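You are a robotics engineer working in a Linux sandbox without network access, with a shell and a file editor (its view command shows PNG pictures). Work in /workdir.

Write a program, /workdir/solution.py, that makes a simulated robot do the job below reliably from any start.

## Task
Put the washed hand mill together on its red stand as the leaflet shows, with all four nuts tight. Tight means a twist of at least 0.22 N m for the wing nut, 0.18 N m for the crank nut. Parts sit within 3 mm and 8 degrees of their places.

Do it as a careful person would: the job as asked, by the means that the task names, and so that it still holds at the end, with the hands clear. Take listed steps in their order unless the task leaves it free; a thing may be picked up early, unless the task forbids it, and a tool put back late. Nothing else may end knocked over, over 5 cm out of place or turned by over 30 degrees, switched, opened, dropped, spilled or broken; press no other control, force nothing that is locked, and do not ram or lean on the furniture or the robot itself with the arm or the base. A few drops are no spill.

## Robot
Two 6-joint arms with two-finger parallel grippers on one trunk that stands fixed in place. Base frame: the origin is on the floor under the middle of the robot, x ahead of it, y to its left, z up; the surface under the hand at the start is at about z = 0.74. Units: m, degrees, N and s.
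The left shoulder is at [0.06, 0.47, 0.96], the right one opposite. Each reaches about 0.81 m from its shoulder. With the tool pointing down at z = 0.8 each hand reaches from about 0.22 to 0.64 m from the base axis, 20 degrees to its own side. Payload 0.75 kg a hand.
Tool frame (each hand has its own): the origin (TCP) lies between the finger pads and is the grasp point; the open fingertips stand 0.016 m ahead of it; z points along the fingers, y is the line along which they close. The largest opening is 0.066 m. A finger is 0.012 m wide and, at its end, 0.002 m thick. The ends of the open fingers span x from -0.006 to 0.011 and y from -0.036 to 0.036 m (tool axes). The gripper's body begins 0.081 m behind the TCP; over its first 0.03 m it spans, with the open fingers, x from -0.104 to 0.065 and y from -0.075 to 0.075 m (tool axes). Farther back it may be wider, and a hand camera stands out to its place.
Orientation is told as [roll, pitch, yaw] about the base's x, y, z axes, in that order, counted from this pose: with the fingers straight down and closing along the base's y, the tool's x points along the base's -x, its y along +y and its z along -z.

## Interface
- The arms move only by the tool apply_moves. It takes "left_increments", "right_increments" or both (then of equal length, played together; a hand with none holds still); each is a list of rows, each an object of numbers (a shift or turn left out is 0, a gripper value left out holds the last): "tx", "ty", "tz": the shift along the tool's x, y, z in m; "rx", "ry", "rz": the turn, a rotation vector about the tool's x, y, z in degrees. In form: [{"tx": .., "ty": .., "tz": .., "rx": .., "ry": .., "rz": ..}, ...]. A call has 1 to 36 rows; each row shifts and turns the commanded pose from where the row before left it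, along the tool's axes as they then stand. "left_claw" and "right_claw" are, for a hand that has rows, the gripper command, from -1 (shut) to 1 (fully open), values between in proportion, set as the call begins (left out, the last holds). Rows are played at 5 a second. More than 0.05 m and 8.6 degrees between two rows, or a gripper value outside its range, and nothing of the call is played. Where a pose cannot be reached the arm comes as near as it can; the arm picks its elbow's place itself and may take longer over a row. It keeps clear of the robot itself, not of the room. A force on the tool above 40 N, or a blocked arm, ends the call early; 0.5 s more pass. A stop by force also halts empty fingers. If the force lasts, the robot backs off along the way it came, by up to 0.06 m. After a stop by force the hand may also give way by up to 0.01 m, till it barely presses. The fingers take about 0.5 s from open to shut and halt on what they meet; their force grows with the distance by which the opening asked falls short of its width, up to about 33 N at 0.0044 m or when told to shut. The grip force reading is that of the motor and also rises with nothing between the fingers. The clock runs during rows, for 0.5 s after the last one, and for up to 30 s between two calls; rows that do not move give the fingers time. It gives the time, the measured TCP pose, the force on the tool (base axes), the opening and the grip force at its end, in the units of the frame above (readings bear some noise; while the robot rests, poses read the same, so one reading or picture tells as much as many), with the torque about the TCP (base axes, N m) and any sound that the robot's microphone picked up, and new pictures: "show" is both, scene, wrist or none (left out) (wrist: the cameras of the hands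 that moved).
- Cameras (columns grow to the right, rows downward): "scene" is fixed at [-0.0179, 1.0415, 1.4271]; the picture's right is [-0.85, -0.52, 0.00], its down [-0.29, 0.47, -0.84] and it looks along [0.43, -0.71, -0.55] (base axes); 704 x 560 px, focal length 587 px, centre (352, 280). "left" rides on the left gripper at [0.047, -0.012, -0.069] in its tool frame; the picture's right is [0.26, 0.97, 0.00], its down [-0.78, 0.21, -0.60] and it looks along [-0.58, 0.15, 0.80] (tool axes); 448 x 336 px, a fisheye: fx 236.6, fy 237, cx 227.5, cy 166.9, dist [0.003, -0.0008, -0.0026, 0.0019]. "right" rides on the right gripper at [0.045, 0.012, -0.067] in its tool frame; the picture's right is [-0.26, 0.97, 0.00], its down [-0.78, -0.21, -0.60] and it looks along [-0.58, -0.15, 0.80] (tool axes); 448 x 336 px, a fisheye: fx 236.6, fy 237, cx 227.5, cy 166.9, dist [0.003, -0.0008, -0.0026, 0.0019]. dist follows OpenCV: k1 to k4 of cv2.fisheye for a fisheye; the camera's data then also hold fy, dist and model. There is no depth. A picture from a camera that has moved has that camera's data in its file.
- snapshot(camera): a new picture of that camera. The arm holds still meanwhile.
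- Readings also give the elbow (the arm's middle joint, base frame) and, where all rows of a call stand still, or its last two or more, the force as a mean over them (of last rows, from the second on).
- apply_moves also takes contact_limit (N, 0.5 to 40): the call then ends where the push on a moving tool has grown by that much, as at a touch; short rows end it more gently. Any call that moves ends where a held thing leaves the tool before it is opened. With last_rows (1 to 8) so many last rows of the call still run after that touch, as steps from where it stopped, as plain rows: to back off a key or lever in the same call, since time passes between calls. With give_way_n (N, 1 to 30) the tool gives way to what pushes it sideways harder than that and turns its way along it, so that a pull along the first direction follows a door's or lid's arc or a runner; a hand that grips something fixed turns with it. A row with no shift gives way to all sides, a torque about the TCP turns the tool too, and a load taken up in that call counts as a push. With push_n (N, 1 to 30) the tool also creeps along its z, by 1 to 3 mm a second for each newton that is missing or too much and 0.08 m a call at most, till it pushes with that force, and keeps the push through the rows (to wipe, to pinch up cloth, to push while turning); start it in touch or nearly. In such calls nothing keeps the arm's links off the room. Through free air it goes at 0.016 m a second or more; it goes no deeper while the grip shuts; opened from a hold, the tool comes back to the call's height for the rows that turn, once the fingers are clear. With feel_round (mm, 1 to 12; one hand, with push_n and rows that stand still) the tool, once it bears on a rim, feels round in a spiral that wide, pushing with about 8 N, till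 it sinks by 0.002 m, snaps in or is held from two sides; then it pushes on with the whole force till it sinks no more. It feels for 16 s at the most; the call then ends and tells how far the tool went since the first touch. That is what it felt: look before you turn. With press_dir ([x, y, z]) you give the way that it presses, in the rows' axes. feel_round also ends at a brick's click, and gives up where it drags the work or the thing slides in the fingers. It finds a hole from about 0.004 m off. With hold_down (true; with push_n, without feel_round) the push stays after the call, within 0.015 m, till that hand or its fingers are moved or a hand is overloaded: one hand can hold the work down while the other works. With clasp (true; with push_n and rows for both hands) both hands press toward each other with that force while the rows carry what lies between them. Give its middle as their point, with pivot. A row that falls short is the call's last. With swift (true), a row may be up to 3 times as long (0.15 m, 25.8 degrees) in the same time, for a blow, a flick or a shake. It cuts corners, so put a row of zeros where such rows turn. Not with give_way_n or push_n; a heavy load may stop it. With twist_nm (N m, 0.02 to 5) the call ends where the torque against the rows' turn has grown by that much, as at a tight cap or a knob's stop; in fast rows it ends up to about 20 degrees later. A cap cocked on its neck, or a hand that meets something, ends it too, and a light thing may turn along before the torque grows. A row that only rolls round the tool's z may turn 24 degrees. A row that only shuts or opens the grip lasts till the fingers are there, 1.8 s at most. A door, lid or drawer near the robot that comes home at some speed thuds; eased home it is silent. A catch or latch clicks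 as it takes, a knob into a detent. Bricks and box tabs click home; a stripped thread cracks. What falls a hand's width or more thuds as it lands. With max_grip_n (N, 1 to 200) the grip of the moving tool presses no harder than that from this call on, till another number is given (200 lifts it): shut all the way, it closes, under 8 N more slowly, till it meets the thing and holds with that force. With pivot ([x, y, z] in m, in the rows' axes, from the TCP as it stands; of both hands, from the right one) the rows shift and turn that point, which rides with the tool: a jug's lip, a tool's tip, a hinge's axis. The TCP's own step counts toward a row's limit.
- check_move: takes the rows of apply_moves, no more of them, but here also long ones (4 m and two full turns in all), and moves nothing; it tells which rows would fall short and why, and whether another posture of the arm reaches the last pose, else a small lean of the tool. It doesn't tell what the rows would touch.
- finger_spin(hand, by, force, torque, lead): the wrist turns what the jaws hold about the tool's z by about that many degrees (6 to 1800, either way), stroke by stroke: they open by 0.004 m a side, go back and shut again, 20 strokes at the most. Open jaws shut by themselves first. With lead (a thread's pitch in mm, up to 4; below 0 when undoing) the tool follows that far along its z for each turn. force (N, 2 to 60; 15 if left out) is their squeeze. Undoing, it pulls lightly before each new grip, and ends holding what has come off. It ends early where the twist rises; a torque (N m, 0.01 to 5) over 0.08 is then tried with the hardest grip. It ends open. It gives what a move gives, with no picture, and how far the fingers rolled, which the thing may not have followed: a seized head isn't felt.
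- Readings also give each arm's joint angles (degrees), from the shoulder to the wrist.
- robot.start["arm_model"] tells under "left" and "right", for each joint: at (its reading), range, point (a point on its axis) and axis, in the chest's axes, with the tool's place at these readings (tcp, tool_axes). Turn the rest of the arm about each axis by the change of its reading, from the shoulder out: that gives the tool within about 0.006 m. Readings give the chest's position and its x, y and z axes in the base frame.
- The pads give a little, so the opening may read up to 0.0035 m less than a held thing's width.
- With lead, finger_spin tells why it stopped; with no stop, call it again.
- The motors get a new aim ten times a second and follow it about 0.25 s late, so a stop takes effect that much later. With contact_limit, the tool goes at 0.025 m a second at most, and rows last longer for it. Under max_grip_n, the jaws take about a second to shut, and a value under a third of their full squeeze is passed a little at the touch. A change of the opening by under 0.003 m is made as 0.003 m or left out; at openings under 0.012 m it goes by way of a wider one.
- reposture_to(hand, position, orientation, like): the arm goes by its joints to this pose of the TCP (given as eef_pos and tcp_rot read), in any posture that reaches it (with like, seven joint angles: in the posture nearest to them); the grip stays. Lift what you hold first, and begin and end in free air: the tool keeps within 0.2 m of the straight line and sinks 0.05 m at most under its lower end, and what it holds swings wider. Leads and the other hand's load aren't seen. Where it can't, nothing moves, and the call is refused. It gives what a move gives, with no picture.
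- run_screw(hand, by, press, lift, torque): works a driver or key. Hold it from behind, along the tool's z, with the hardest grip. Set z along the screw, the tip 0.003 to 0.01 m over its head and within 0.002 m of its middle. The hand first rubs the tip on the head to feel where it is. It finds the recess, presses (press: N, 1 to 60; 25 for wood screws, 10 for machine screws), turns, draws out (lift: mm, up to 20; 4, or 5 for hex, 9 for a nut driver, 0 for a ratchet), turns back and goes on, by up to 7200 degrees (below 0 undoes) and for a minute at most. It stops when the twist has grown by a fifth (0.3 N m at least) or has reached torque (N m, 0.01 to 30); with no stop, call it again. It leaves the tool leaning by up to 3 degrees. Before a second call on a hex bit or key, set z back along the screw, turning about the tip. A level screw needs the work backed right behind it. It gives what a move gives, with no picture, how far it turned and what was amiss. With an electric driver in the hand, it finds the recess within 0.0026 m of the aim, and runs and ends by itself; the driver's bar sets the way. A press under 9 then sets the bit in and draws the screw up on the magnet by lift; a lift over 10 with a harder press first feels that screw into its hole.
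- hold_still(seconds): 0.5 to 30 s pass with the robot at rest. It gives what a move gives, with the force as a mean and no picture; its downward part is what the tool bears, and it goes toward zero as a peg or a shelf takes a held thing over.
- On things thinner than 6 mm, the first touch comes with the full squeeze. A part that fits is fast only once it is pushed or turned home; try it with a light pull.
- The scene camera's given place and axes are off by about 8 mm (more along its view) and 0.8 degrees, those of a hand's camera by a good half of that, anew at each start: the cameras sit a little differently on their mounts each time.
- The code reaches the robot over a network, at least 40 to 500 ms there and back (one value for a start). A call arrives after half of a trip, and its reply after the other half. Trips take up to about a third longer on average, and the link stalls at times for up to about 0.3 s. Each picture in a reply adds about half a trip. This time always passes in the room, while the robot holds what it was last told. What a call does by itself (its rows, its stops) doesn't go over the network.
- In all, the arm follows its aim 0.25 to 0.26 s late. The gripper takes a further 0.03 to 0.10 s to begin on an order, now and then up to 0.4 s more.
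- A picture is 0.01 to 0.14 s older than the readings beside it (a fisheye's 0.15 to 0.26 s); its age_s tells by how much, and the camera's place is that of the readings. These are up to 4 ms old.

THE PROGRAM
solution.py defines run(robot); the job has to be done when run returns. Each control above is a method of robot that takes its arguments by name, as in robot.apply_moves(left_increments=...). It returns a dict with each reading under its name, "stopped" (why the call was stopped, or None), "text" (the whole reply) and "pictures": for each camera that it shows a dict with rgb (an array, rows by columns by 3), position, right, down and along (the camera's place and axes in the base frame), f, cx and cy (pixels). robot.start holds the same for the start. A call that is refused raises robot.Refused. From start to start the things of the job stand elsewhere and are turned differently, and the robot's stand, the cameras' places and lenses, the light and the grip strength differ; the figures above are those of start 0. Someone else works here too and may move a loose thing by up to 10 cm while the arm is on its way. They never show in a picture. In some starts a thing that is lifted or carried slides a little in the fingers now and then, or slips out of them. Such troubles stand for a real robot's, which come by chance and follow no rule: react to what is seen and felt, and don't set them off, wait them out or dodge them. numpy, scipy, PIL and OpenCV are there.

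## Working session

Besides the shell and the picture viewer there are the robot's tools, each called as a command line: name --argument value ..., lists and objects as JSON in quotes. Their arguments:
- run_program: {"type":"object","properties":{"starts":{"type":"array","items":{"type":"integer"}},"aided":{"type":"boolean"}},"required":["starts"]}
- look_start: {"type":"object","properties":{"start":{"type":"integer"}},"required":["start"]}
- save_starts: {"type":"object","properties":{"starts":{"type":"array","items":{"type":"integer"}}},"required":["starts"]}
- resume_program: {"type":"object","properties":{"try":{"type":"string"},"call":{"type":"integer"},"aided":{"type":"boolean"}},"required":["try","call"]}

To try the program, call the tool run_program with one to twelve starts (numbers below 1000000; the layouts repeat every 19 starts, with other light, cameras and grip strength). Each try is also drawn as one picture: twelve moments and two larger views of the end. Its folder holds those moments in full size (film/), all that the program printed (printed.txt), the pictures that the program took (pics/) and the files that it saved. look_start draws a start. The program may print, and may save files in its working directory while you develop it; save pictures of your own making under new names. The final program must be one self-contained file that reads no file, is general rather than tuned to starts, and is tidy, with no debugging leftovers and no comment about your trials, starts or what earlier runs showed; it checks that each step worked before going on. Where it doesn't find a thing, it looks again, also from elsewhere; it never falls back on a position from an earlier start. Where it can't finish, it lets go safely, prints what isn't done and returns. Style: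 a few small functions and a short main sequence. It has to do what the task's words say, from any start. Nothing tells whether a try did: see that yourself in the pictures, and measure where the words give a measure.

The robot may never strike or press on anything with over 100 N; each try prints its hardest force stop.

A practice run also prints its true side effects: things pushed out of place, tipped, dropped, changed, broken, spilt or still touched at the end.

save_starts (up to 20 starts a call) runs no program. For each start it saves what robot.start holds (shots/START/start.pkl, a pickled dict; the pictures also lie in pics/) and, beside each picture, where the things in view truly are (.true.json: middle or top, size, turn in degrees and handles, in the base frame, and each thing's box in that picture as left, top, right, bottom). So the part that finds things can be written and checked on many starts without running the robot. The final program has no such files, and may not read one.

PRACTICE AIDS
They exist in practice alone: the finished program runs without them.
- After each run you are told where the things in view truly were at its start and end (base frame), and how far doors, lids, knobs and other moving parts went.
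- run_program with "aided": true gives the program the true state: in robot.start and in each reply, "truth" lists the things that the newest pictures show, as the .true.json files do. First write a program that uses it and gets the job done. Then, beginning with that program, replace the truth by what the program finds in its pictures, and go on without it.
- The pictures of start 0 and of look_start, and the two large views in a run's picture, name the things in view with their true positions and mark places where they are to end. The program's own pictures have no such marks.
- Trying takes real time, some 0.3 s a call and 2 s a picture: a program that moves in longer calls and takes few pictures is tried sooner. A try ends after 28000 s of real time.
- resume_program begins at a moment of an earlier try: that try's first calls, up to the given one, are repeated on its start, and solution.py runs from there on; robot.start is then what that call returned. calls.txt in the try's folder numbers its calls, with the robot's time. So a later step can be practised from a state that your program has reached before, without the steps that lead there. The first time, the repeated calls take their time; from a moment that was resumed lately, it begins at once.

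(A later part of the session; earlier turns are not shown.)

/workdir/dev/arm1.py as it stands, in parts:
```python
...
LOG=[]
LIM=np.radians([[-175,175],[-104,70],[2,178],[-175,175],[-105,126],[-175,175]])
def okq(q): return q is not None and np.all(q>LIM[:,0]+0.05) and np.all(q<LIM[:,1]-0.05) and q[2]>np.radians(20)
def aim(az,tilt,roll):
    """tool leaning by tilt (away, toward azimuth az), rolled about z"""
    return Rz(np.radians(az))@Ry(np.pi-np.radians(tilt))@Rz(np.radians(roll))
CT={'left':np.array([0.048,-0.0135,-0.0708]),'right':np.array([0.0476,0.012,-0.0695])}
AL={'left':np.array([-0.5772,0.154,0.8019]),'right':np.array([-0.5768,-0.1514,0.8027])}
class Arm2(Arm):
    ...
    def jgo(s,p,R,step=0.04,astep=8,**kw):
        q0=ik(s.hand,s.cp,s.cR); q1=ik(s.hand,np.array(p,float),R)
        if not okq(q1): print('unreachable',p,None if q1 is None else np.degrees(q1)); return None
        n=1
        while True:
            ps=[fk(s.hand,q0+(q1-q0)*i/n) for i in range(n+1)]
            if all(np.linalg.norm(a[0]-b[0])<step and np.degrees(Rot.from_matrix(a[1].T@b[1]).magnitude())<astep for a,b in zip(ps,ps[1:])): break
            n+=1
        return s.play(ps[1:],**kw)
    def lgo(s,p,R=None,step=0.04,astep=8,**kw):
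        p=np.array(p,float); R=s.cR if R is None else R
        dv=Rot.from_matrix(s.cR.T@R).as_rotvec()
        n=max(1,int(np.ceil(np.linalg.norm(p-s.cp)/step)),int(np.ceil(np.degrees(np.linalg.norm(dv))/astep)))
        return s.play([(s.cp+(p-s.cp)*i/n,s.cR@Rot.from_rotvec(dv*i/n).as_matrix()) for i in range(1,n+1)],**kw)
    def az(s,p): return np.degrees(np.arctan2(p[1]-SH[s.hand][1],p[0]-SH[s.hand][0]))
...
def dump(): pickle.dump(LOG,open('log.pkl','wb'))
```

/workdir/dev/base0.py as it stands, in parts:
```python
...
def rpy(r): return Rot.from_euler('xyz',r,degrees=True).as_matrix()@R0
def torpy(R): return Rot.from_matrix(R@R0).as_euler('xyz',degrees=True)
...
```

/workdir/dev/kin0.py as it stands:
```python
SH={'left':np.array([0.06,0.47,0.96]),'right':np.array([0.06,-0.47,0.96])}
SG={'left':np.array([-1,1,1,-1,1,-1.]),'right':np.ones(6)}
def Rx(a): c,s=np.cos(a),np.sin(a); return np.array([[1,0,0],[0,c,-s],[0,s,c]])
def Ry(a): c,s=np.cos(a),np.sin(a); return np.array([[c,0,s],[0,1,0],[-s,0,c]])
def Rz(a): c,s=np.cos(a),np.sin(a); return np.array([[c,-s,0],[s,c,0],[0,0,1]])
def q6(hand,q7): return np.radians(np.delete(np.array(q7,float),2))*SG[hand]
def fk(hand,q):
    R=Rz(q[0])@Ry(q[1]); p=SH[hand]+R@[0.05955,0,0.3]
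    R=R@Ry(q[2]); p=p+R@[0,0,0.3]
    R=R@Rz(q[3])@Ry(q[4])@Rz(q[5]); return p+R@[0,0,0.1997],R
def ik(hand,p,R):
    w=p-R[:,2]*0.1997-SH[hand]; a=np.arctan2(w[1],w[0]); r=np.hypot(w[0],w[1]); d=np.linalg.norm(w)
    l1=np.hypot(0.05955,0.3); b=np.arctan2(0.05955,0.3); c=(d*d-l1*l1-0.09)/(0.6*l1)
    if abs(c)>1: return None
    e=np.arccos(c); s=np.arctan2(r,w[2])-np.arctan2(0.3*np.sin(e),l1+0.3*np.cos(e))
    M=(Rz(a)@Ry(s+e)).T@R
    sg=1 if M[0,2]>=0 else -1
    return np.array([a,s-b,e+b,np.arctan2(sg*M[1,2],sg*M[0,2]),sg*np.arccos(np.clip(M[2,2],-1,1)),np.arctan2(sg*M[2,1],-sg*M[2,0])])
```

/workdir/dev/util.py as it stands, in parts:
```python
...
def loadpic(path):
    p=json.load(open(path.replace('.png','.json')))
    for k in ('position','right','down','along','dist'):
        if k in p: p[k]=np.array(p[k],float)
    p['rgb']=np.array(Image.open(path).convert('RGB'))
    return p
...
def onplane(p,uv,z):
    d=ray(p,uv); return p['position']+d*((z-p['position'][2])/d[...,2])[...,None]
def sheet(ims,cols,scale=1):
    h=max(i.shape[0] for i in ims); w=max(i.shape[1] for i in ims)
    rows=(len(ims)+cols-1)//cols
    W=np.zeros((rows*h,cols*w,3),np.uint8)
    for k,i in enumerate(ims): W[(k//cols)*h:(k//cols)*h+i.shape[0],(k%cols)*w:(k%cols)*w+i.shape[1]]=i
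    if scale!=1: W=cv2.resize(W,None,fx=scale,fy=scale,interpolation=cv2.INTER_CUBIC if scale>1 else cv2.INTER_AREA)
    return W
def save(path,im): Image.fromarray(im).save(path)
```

View /workdir/tmp/a.png

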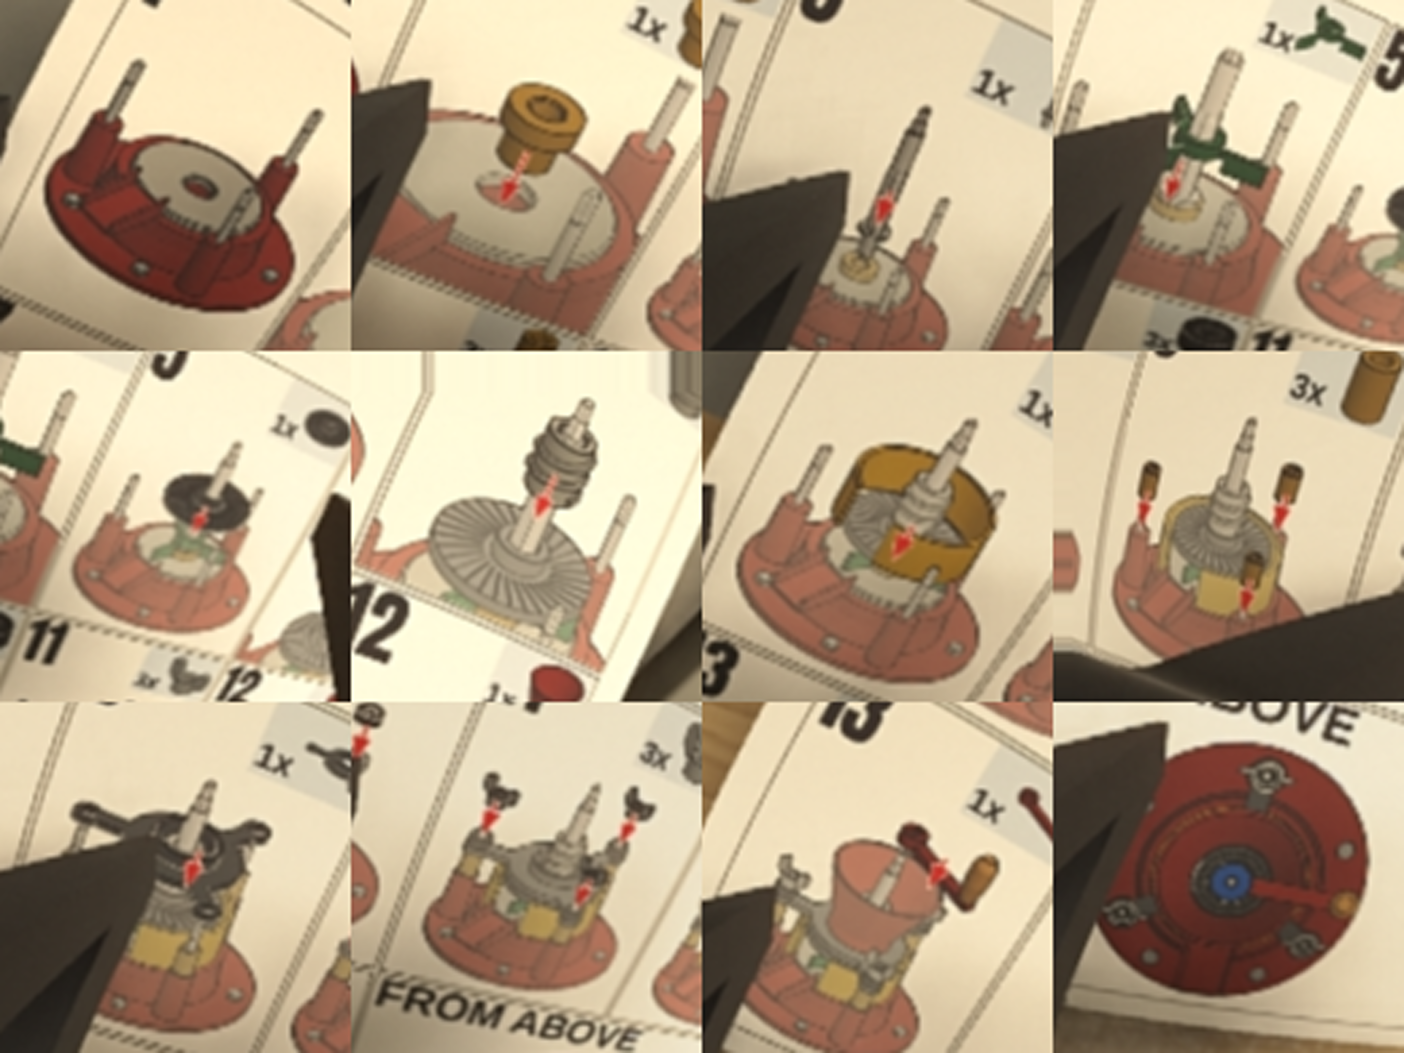

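View /workdir/runs/002_start1/pics/000_left.png

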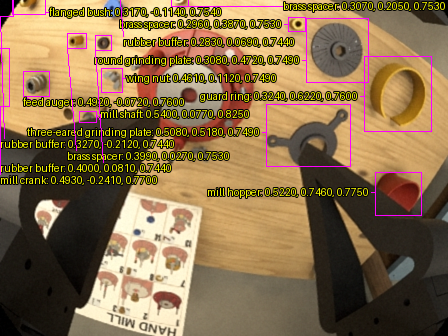

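```bash
cd /workdir; python3 - <<'E'
import re
s=open('dev/arm1.py').read()
s=s.replace("def okq(q)","""def ik2(hand,p,R,sg=1):
    q=ik(hand,p,R)
    if q is not None and q[4]*sg<0:
        w=lambda a:(a+np.pi)%(2*np.pi)-np.pi
        q=np.array([q[0],q[1],q[2],w(q[3]+np.pi),-q[4],w(q[5]+np.pi)])
    return q
def okq(q)""")
s=s.replace("        if not okq(q1): print(","        if not okq(q1) or q1[4]<0.1: print(")
open('dev/arm1.py','w').write(s)
E
cat > solution.py <<'E'
exec(open('/workdir/dev/arm1.py').read())
def orbit(A,name,c,dist=0.125,views=((0,0),(0,80),(0,150),(0,-80),(0,-150),(30,0)),zmin=0.80):
    for tilt,roll in views:
        for t in range(tilt,tilt+41,5):
            R=aim(A.az(c),t,roll); d=dist
            while (np.array(c)-R@AL[A.hand]*d-R@CT[A.hand])[2]<zmin: d+=0.005
            p=np.array(c)-R@AL[A.hand]*d-R@CT[A.hand]
            q=ik(A.hand,p,R)
            body=p+R@[-0.104,0,-0.081]
            if okq(q) and q[4]>0.2 and body[2]>0.83: break
        else:
            print('skip',name,tilt,roll); continue
        hi=A.cp.copy(); hi[2]=max(hi[2],0.97)
        if okq(ik(A.hand,hi,A.cR)): A.lgo(hi)
        hi=p.copy(); hi[2]=max(hi[2],0.97)
        if okq(ik(A.hand,hi,R)): A.jgo(hi,R)
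        A.jgo(p,R,still=3,show='wrist'); LOG[-1]['tag']=name
def run(robot):
    L=Arm2(robot,'left'); Rr=Arm2(robot,'right')
    Rr.jgo([0.3,-0.4,1.05],rpy([0,0,0]))
    T={}
    for t in robot.start['truth']: T.setdefault(t['name'],[]).append(t['centre'])
    sh=np.array(T['mill shaft'][0])
    st=np.array([sh[0]-0.07,sh[1]+0.175,0.79])
    orbit(L,'stand',st,0.2,((0,0),(0,50),(0,100),(0,150),(0,-50),(0,-100),(0,-150),(30,0),(20,90),(20,-90)),0.89)
    orbit(L,'stand',st,0.13,((0,0),(0,80),(0,150),(0,-80),(0,-150)),0.885)
    for n in ('round grinding plate','three-eared grinding plate','guard ring','mill hopper'):
        orbit(L,n,T[n][0],0.15,zmin=0.85 if 'hop' in n else 0.82)
    L.jgo([0.35,0.4,1.05],rpy([0,0,0]))
    dump()
E
```

```text
(no output)
```

run_program --starts '[10]' --aided true

```text
start 10: the simulator could not run this start; take another
```

```bash
cd /workdir; ls runs; ls -la runs/$(ls runs | tail -1); tail -5 runs/$(ls runs | tail -1)/printed.txt; tail -3 runs/$(ls runs | tail -1)/calls.txt; ls runs/$(ls runs | tail -1)/pics | wc -l; df -h /workdir | tail -1
```

```text
002_start1
003_start0
004_start10
005_start10
total 20
drwxr-xr-x 4 agent agent 4096 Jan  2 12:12 .
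drwxr-xr-x 6 agent agent 4096 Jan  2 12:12 ..
drwxr-xr-x 2 agent agent 4096 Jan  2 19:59 .link
drwxr-xr-x 2 agent agent 4096 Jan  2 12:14 pics
-rw-r--r-- 1 agent agent    0 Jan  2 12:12 printed.txt
-rw-r--r-- 1 agent agent 1493 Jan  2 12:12 solution.py
46
/dev/vda        252G  1.5G   80G   2% /tail: cannot open 'runs/005_start10/calls.txt' for reading: No such file or directory
```

```bash
cd /workdir
cat >> dev/arm1.py <<'E'
import signal
def _dog(*a):
    dump(); raise RuntimeError('watchdog')
signal.signal(signal.SIGALRM,_dog); signal.alarm(900)
E
python3 - <<'E'
s=open('/workdir/solution.py').read()
s=s.replace("while (np.array(c)-R@AL[A.hand]*d-R@CT[A.hand])[2]<zmin: d+=0.005","while d<0.3 and (np.array(c)-R@AL[A.hand]*d-R@CT[A.hand])[2]<zmin: d+=0.005")
s=s.replace("if okq(q) and q[4]>0.2 and body[2]>0.83: break","if okq(q) and q[4]>0.2 and body[2]>0.83 and d<0.3: break")
open('/workdir/solution.py','w').write(s)
E
cat > dev/mock.py <<'E'
import sys,pickle,os,numpy as np
exec(open('/workdir/dev/base0.py').read()); exec(open('/workdir/dev/kin0.py').read())
import json
class Mock:
    Refused=ValueError
    def __init__(s,n):
        s.start=pickle.load(open(f'/workdir/shots/{n}/start.pkl','rb')); s.start['truth']=json.load(open(f'/workdir/shots/{n}/pics/000_scene.true.json'))['things']
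        s.P={h:[np.array(s.start[h+'_eef_pos']),rpy(s.start[h+'_tcp_rot'])] for h in('left','right')}; s.n=0; s.pics=0
    def apply_moves(s,**k):
        s.n+=1; r=dict(s.start); s.pics+= 'show' in k
        for h in s.P:
            for w in k.get(h+'_increments',[]):
                p,R=s.P[h]; s.P[h]=[p+R@[w.get(a,0) for a in('tx','ty','tz')],R@Rot.from_rotvec([w.get(a,0) for a in('rx','ry','rz')],degrees=True).as_matrix()]
            r[h+'_eef_pos']=s.P[h][0]; r[h+'_tcp_rot']=torpy(s.P[h][1])
        return r
    def __getattr__(s,n): return lambda **k: s.apply_moves()
os.chdir('/workdir/tmp'); g={}; exec(open('/workdir/solution.py').read(),g); m=Mock(int(sys.argv[1])); g['run'](m); print('calls',m.n,'pics',m.pics)
E
timeout 60 python3 dev/mock.py 10
```

```text
skip stand 30 0
skip round grinding plate 30 0
skip three-eared grinding plate 30 0
skip guard ring 30 0
calls 101 pics 35
```

```bash
cd /workdir; python3 - <<'E'
s=open('/workdir/solution.py').read()
s=s[:s.index('def run')]+'''def run(robot):
    L=Arm2(robot,'left'); Rr=Arm2(robot,'right')
    T={}
    for t in robot.start['truth']: T.setdefault(t['name'],[]).append(t['centre'])
    sh=np.array(T['mill shaft'][0])
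    st=np.array([sh[0]-0.07,sh[1]+0.175,0.79])
    b=T['flanged bush'][0]
    small=((0,0),(0,80),(0,150),(0,-80),(0,-150),(25,0))
    if abs(b[0]-0.322)<0.002:
        Rr.jgo([0.3,-0.4,1.05],rpy([0,0,0]))
        orbit(L,'stand',st,0.2,((0,0),(0,50),(0,100),(0,150),(0,-50),(0,-100),(0,-150),(20,0),(20,90),(20,-90)),0.89)
        orbit(L,'stand',st,0.13,((0,0),(0,80),(0,150),(0,-80),(0,-150)),0.885)
        for n in ('round grinding plate','three-eared grinding plate','guard ring','mill hopper'):
            orbit(L,n,T[n][0],0.15,zmin=0.85 if 'hop' in n else 0.82)
        orbit(L,'wing nut',T['wing nut'][0],0.1,small,0.785)
        orbit(L,'shaft',sh+[0,0,0.06],0.12,small,0.94)
        L.jgo([0.35,0.4,1.05],rpy([0,0,0]))
    else:
        L.jgo([0.3,0.5,1.05],rpy([0,0,0]))
        for n,c in (('bush',b),('sweeper',T['meal sweeper'][0]),('auger',T['feed auger'][0]),('spacer',[0.38,-0.243,0.753]),('buffer',[0.374,0.008,0.744]),('wing nut',[0.46,-0.024,0.749]),('nut',[0.503,-0.128,0.747]),('crank',T['mill crank'][0])):
            orbit(Rr,n,c,0.1,small,0.83 if n=='crank' else 0.80 if n=='auger' else 0.79)
        Rr.jgo([0.3,-0.4,1.05],rpy([0,0,0]))
    dump()
'''
open('/workdir/solution.py','w').write(s)
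import sys; sys.path.insert(0,'dev')
from util import *
print(onplane(loadpic('shots/0/pics/000_scene.png'),[[408,226],[415,268]],0.75))
E
timeout 60 python3 dev/mock.py 10; timeout 60 python3 dev/mock.py 0
```

```text
[[ 0.52570546 -0.11171553  0.75      ]
 [ 0.42583037  0.05230541  0.75      ]]
skip round grinding plate 30 0
skip three-eared grinding plate 30 0
skip guard ring 30 0
calls 138 pics 48
skip bush 25 0
skip sweeper 25 0
skip spacer 25 0
calls 99 pics 45
```

run_program --starts '[10,0]' --aided true

```text
start 10: the program ran to its end; ended at 307 s after 138 calls; force stops 0; side effects: none; picture: runs/006_start10/film.png
truly, at the start (base frame, m): flanged bush middle [0.322, -0.166, 0.754], turned -43.0 degrees; mill shaft middle [0.54, 0.077, 0.825], turned -90.0 degrees; meal sweeper middle [0.583, 0.184, 0.751], turned -172.0 degrees; round grinding plate middle [0.344, 0.395, 0.749], turned 156.0 degrees; feed auger middle [0.547, -0.178, 0.76], turned -26.0 degrees; guard ring middle [0.335, 0.603, 0.76], turned 169.0 degrees; three-eared grinding plate middle [0.552, 0.467, 0.749], turned -150.0 degrees; brass spacer middle [0.327, -0.228, 0.753], turned 64.0 degrees; rubber buffer middle [0.368, -0.057, 0.744], turned -44.0 degrees; brass spacer middle [0.494, -0.217, 0.753], turned -169.0 degrees; rubber buffer middle [0.437, -0.104, 0.744], turned -107.0 degrees; brass spacer middle [0.292, 0.161, 0.753], turned -17.0 degrees; rubber buffer middle [0.492, -0.108, 0.744], turned -5.0 degrees; mill hopper middle [0.592, 0.712, 0.775], turned -77.0 degrees; mill crank middle [0.567, -0.02, 0.772], turned 15.0 degrees; wing nut middle [0.364, 0.048, 0.749], turned 77.0 degrees
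truly, at the end (base frame, m): flanged bush middle [0.322, -0.166, 0.754], turned -43.0 degrees; mill shaft middle [0.54, 0.077, 0.825], turned -90.0 degrees; meal sweeper middle [0.583, 0.184, 0.751], turned -172.0 degrees; round grinding plate middle [0.344, 0.395, 0.749], turned 156.0 degrees; feed auger middle [0.547, -0.178, 0.76], turned -26.0 degrees; guard ring middle [0.335, 0.603, 0.76], turned 169.0 degrees; three-eared grinding plate middle [0.609, 0.496, 0.749], turned -149.0 degrees; brass spacer middle [0.327, -0.228, 0.753], turned 64.0 degrees; rubber buffer middle [0.368, -0.057, 0.744], turned -44.0 degrees; brass spacer middle [0.494, -0.217, 0.753], turned -169.0 degrees; rubber buffer middle [0.437, -0.104, 0.744], turned -107.0 degrees; brass spacer middle [0.292, 0.161, 0.753], turned -17.0 degrees; rubber buffer middle [0.492, -0.108, 0.744], turned -5.0 degrees; mill hopper middle [0.592, 0.712, 0.775], turned -74.0 degrees; mill crank middle [0.567, -0.02, 0.772], turned 15.0 degrees; wing nut middle [0.364, 0.048, 0.749], turned 77.0 degrees
skip round grinding plate 30 0
skip three-eared grinding plate 30 0
skip guard ring 30 0

start 0: the program ran to its end; ended at 268 s after 99 calls; force stops 0; side effects: none; picture: runs/006_start0/film.png
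truly, at the start (base frame, m): flanged bush middle [0.313, -0.075, 0.754], turned -81.0 degrees; mill shaft middle [0.59, 0.077, 0.825], turned -90.0 degrees; meal sweeper middle [0.415, -0.16, 0.751], turned 9.0 degrees; round grinding plate middle [0.388, 0.375, 0.749], turned 65.0 degrees; feed auger middle [0.398, 0.078, 0.76], turned -66.0 degrees; guard ring middle [0.409, 0.538, 0.76], turned 42.0 degrees; three-eared grinding plate middle [0.588, 0.525, 0.749], turned 0.0 degrees; brass spacer middle [0.509, 0.406, 0.753], turned -47.0 degrees; rubber buffer middle [0.574, -0.127, 0.744], turned -158.0 degrees; brass spacer middle [0.393, -0.083, 0.753], turned -90.0 degrees; rubber buffer middle [0.53, -0.007, 0.744], turned -175.0 degrees; brass spacer middle [0.38, -0.243, 0.753], turned -43.0 degrees; rubber buffer middle [0.374, 0.008, 0.744], turned 26.0 degrees; mill hopper middle [0.645, 0.721, 0.775], turned -168.0 degrees; mill crank middle [0.681, -0.118, 0.77], turned -20.0 degrees; wing nut middle [0.525, 0.084, 0.749], turned -155.0 degrees
truly, at the end (base frame, m): flanged bush middle [0.313, -0.075, 0.754], turned -81.0 degrees; meal sweeper middle [0.415, -0.16, 0.751], turned 9.0 degrees; round grinding plate middle [0.388, 0.375, 0.749], turned 65.0 degrees; feed auger middle [0.4, 0.077, 0.76], turned -62.0 degrees; guard ring middle [0.409, 0.538, 0.76], turned 42.0 degrees; three-eared grinding plate middle [0.588, 0.525, 0.749], turned 0.0 degrees; brass spacer middle [0.509, 0.406, 0.753], turned -47.0 degrees; rubber buffer middle [0.574, -0.127, 0.744], turned -158.0 degrees; brass spacer middle [0.393, -0.083, 0.753], turned -90.0 degrees; rubber buffer middle [0.53, -0.007, 0.744], turned -175.0 degrees; brass spacer middle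 [0.38, -0.243, 0.753], turned -43.0 degrees; rubber buffer middle [0.374, 0.008, 0.744], turned 26.0 degrees; mill hopper middle [0.645, 0.721, 0.775], turned -168.0 degrees; wing nut middle [0.525, 0.084, 0.749], turned -155.0 degrees; wing nut middle [0.592, 0.372, 0.749], turned -110.0 degrees; wing nut middle [0.46, -0.024, 0.749], turned -93.0 degrees
skip bush 25 0
skip sweeper 25 0
skip spacer 25 0
```

```bash
cd /workdir; for d in runs/006_start10 runs/006_start0; do ls -l --time-style=full-iso $d/pics | awk '{print $7,$9}' | sort | sed -n '2p;$p'; done; python3 - <<'E'
import sys,pickle; sys.path.insert(0,'/workdir/dev')
from util import *
L=pickle.load(open('runs/006_start10/log.pkl','rb'))
ims=[r['pictures']['left']['rgb'] for r in L if r.get('tag')=='stand']
print(len(ims))
save('tmp/a.png',sheet([ims[i] for i in (0,2,3,5,7,8,10,11,12)],3,1.1))
E
```

```text
00:00:00.000000000 000_left.json
00:00:00.000000000 171_left.png
00:00:00.000000000 000_left.json
00:00:00.000000000 128_right.png
15
```

View /workdir/tmp/a.png

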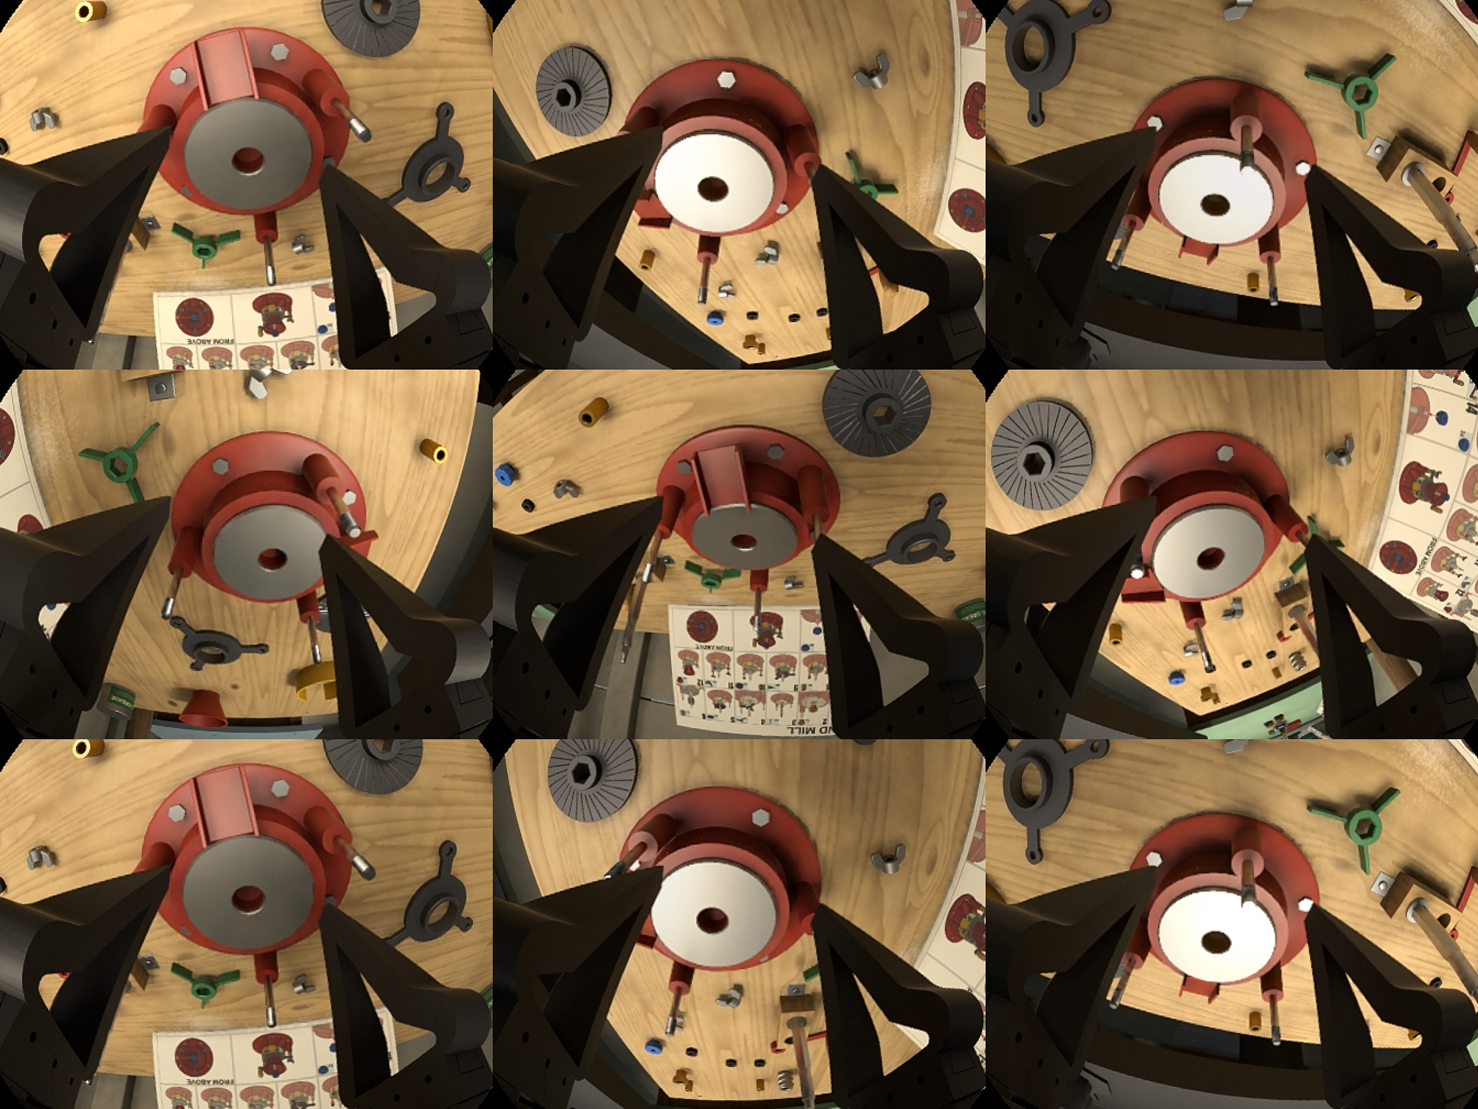

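```bash
cd /workdir; python3 - <<'E'
import sys,pickle; sys.path.insert(0,'/workdir/dev')
from util import *
L=pickle.load(open('runs/006_start0/log.pkl','rb'))
ims=[]
for n in ('bush','sweeper','auger','spacer','buffer','wing nut','nut','crank'):
    l=[r['pictures']['right']['rgb'][70:250,137:317] for r in L if r.get('tag')==n]
    while len(l)<6: l.append(l[0]*0)
    ims+=l
save('tmp/a.png',sheet(ims,6,1.15))
E
```

```text
(no output)
```

View /workdir/tmp/a.png

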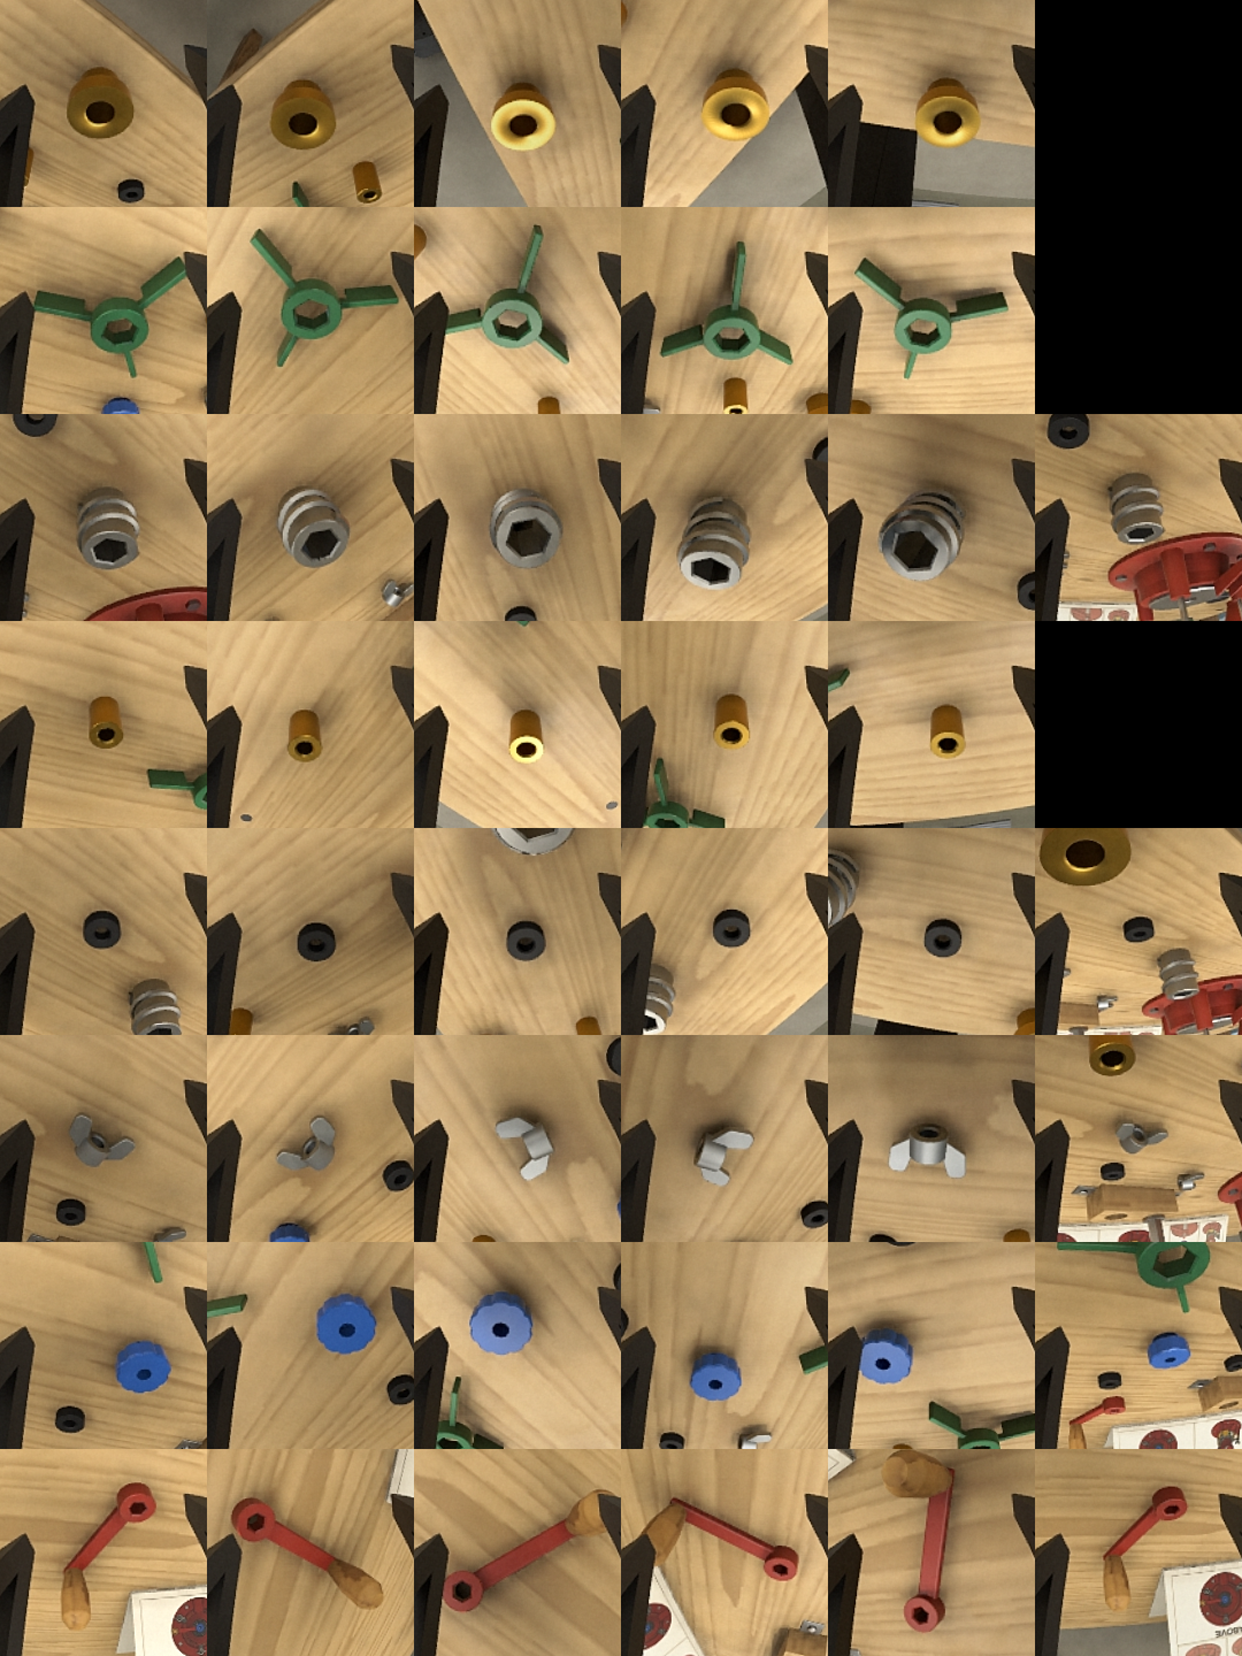

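```bash
cd /workdir; python3 - <<'E'
import sys,pickle; sys.path.insert(0,'/workdir/dev')
from util import *
L=pickle.load(open('runs/006_start10/log.pkl','rb'))
ims=[]
for n,ii in (('round grinding plate',(0,1,2,4)),('three-eared grinding plate',(0,1,2,4)),('guard ring',(0,1,2,4)),('mill hopper',(0,1,2,5)),('shaft',(0,1,3,5))):
    l=[r['pictures']['left']['rgb'][40:320,84:384] for r in L if r.get('tag')==n]
    ims+=[l[i] for i in ii]
save('tmp/a.png',sheet(ims,4,1.05))
E
```

```text
(no output)
```

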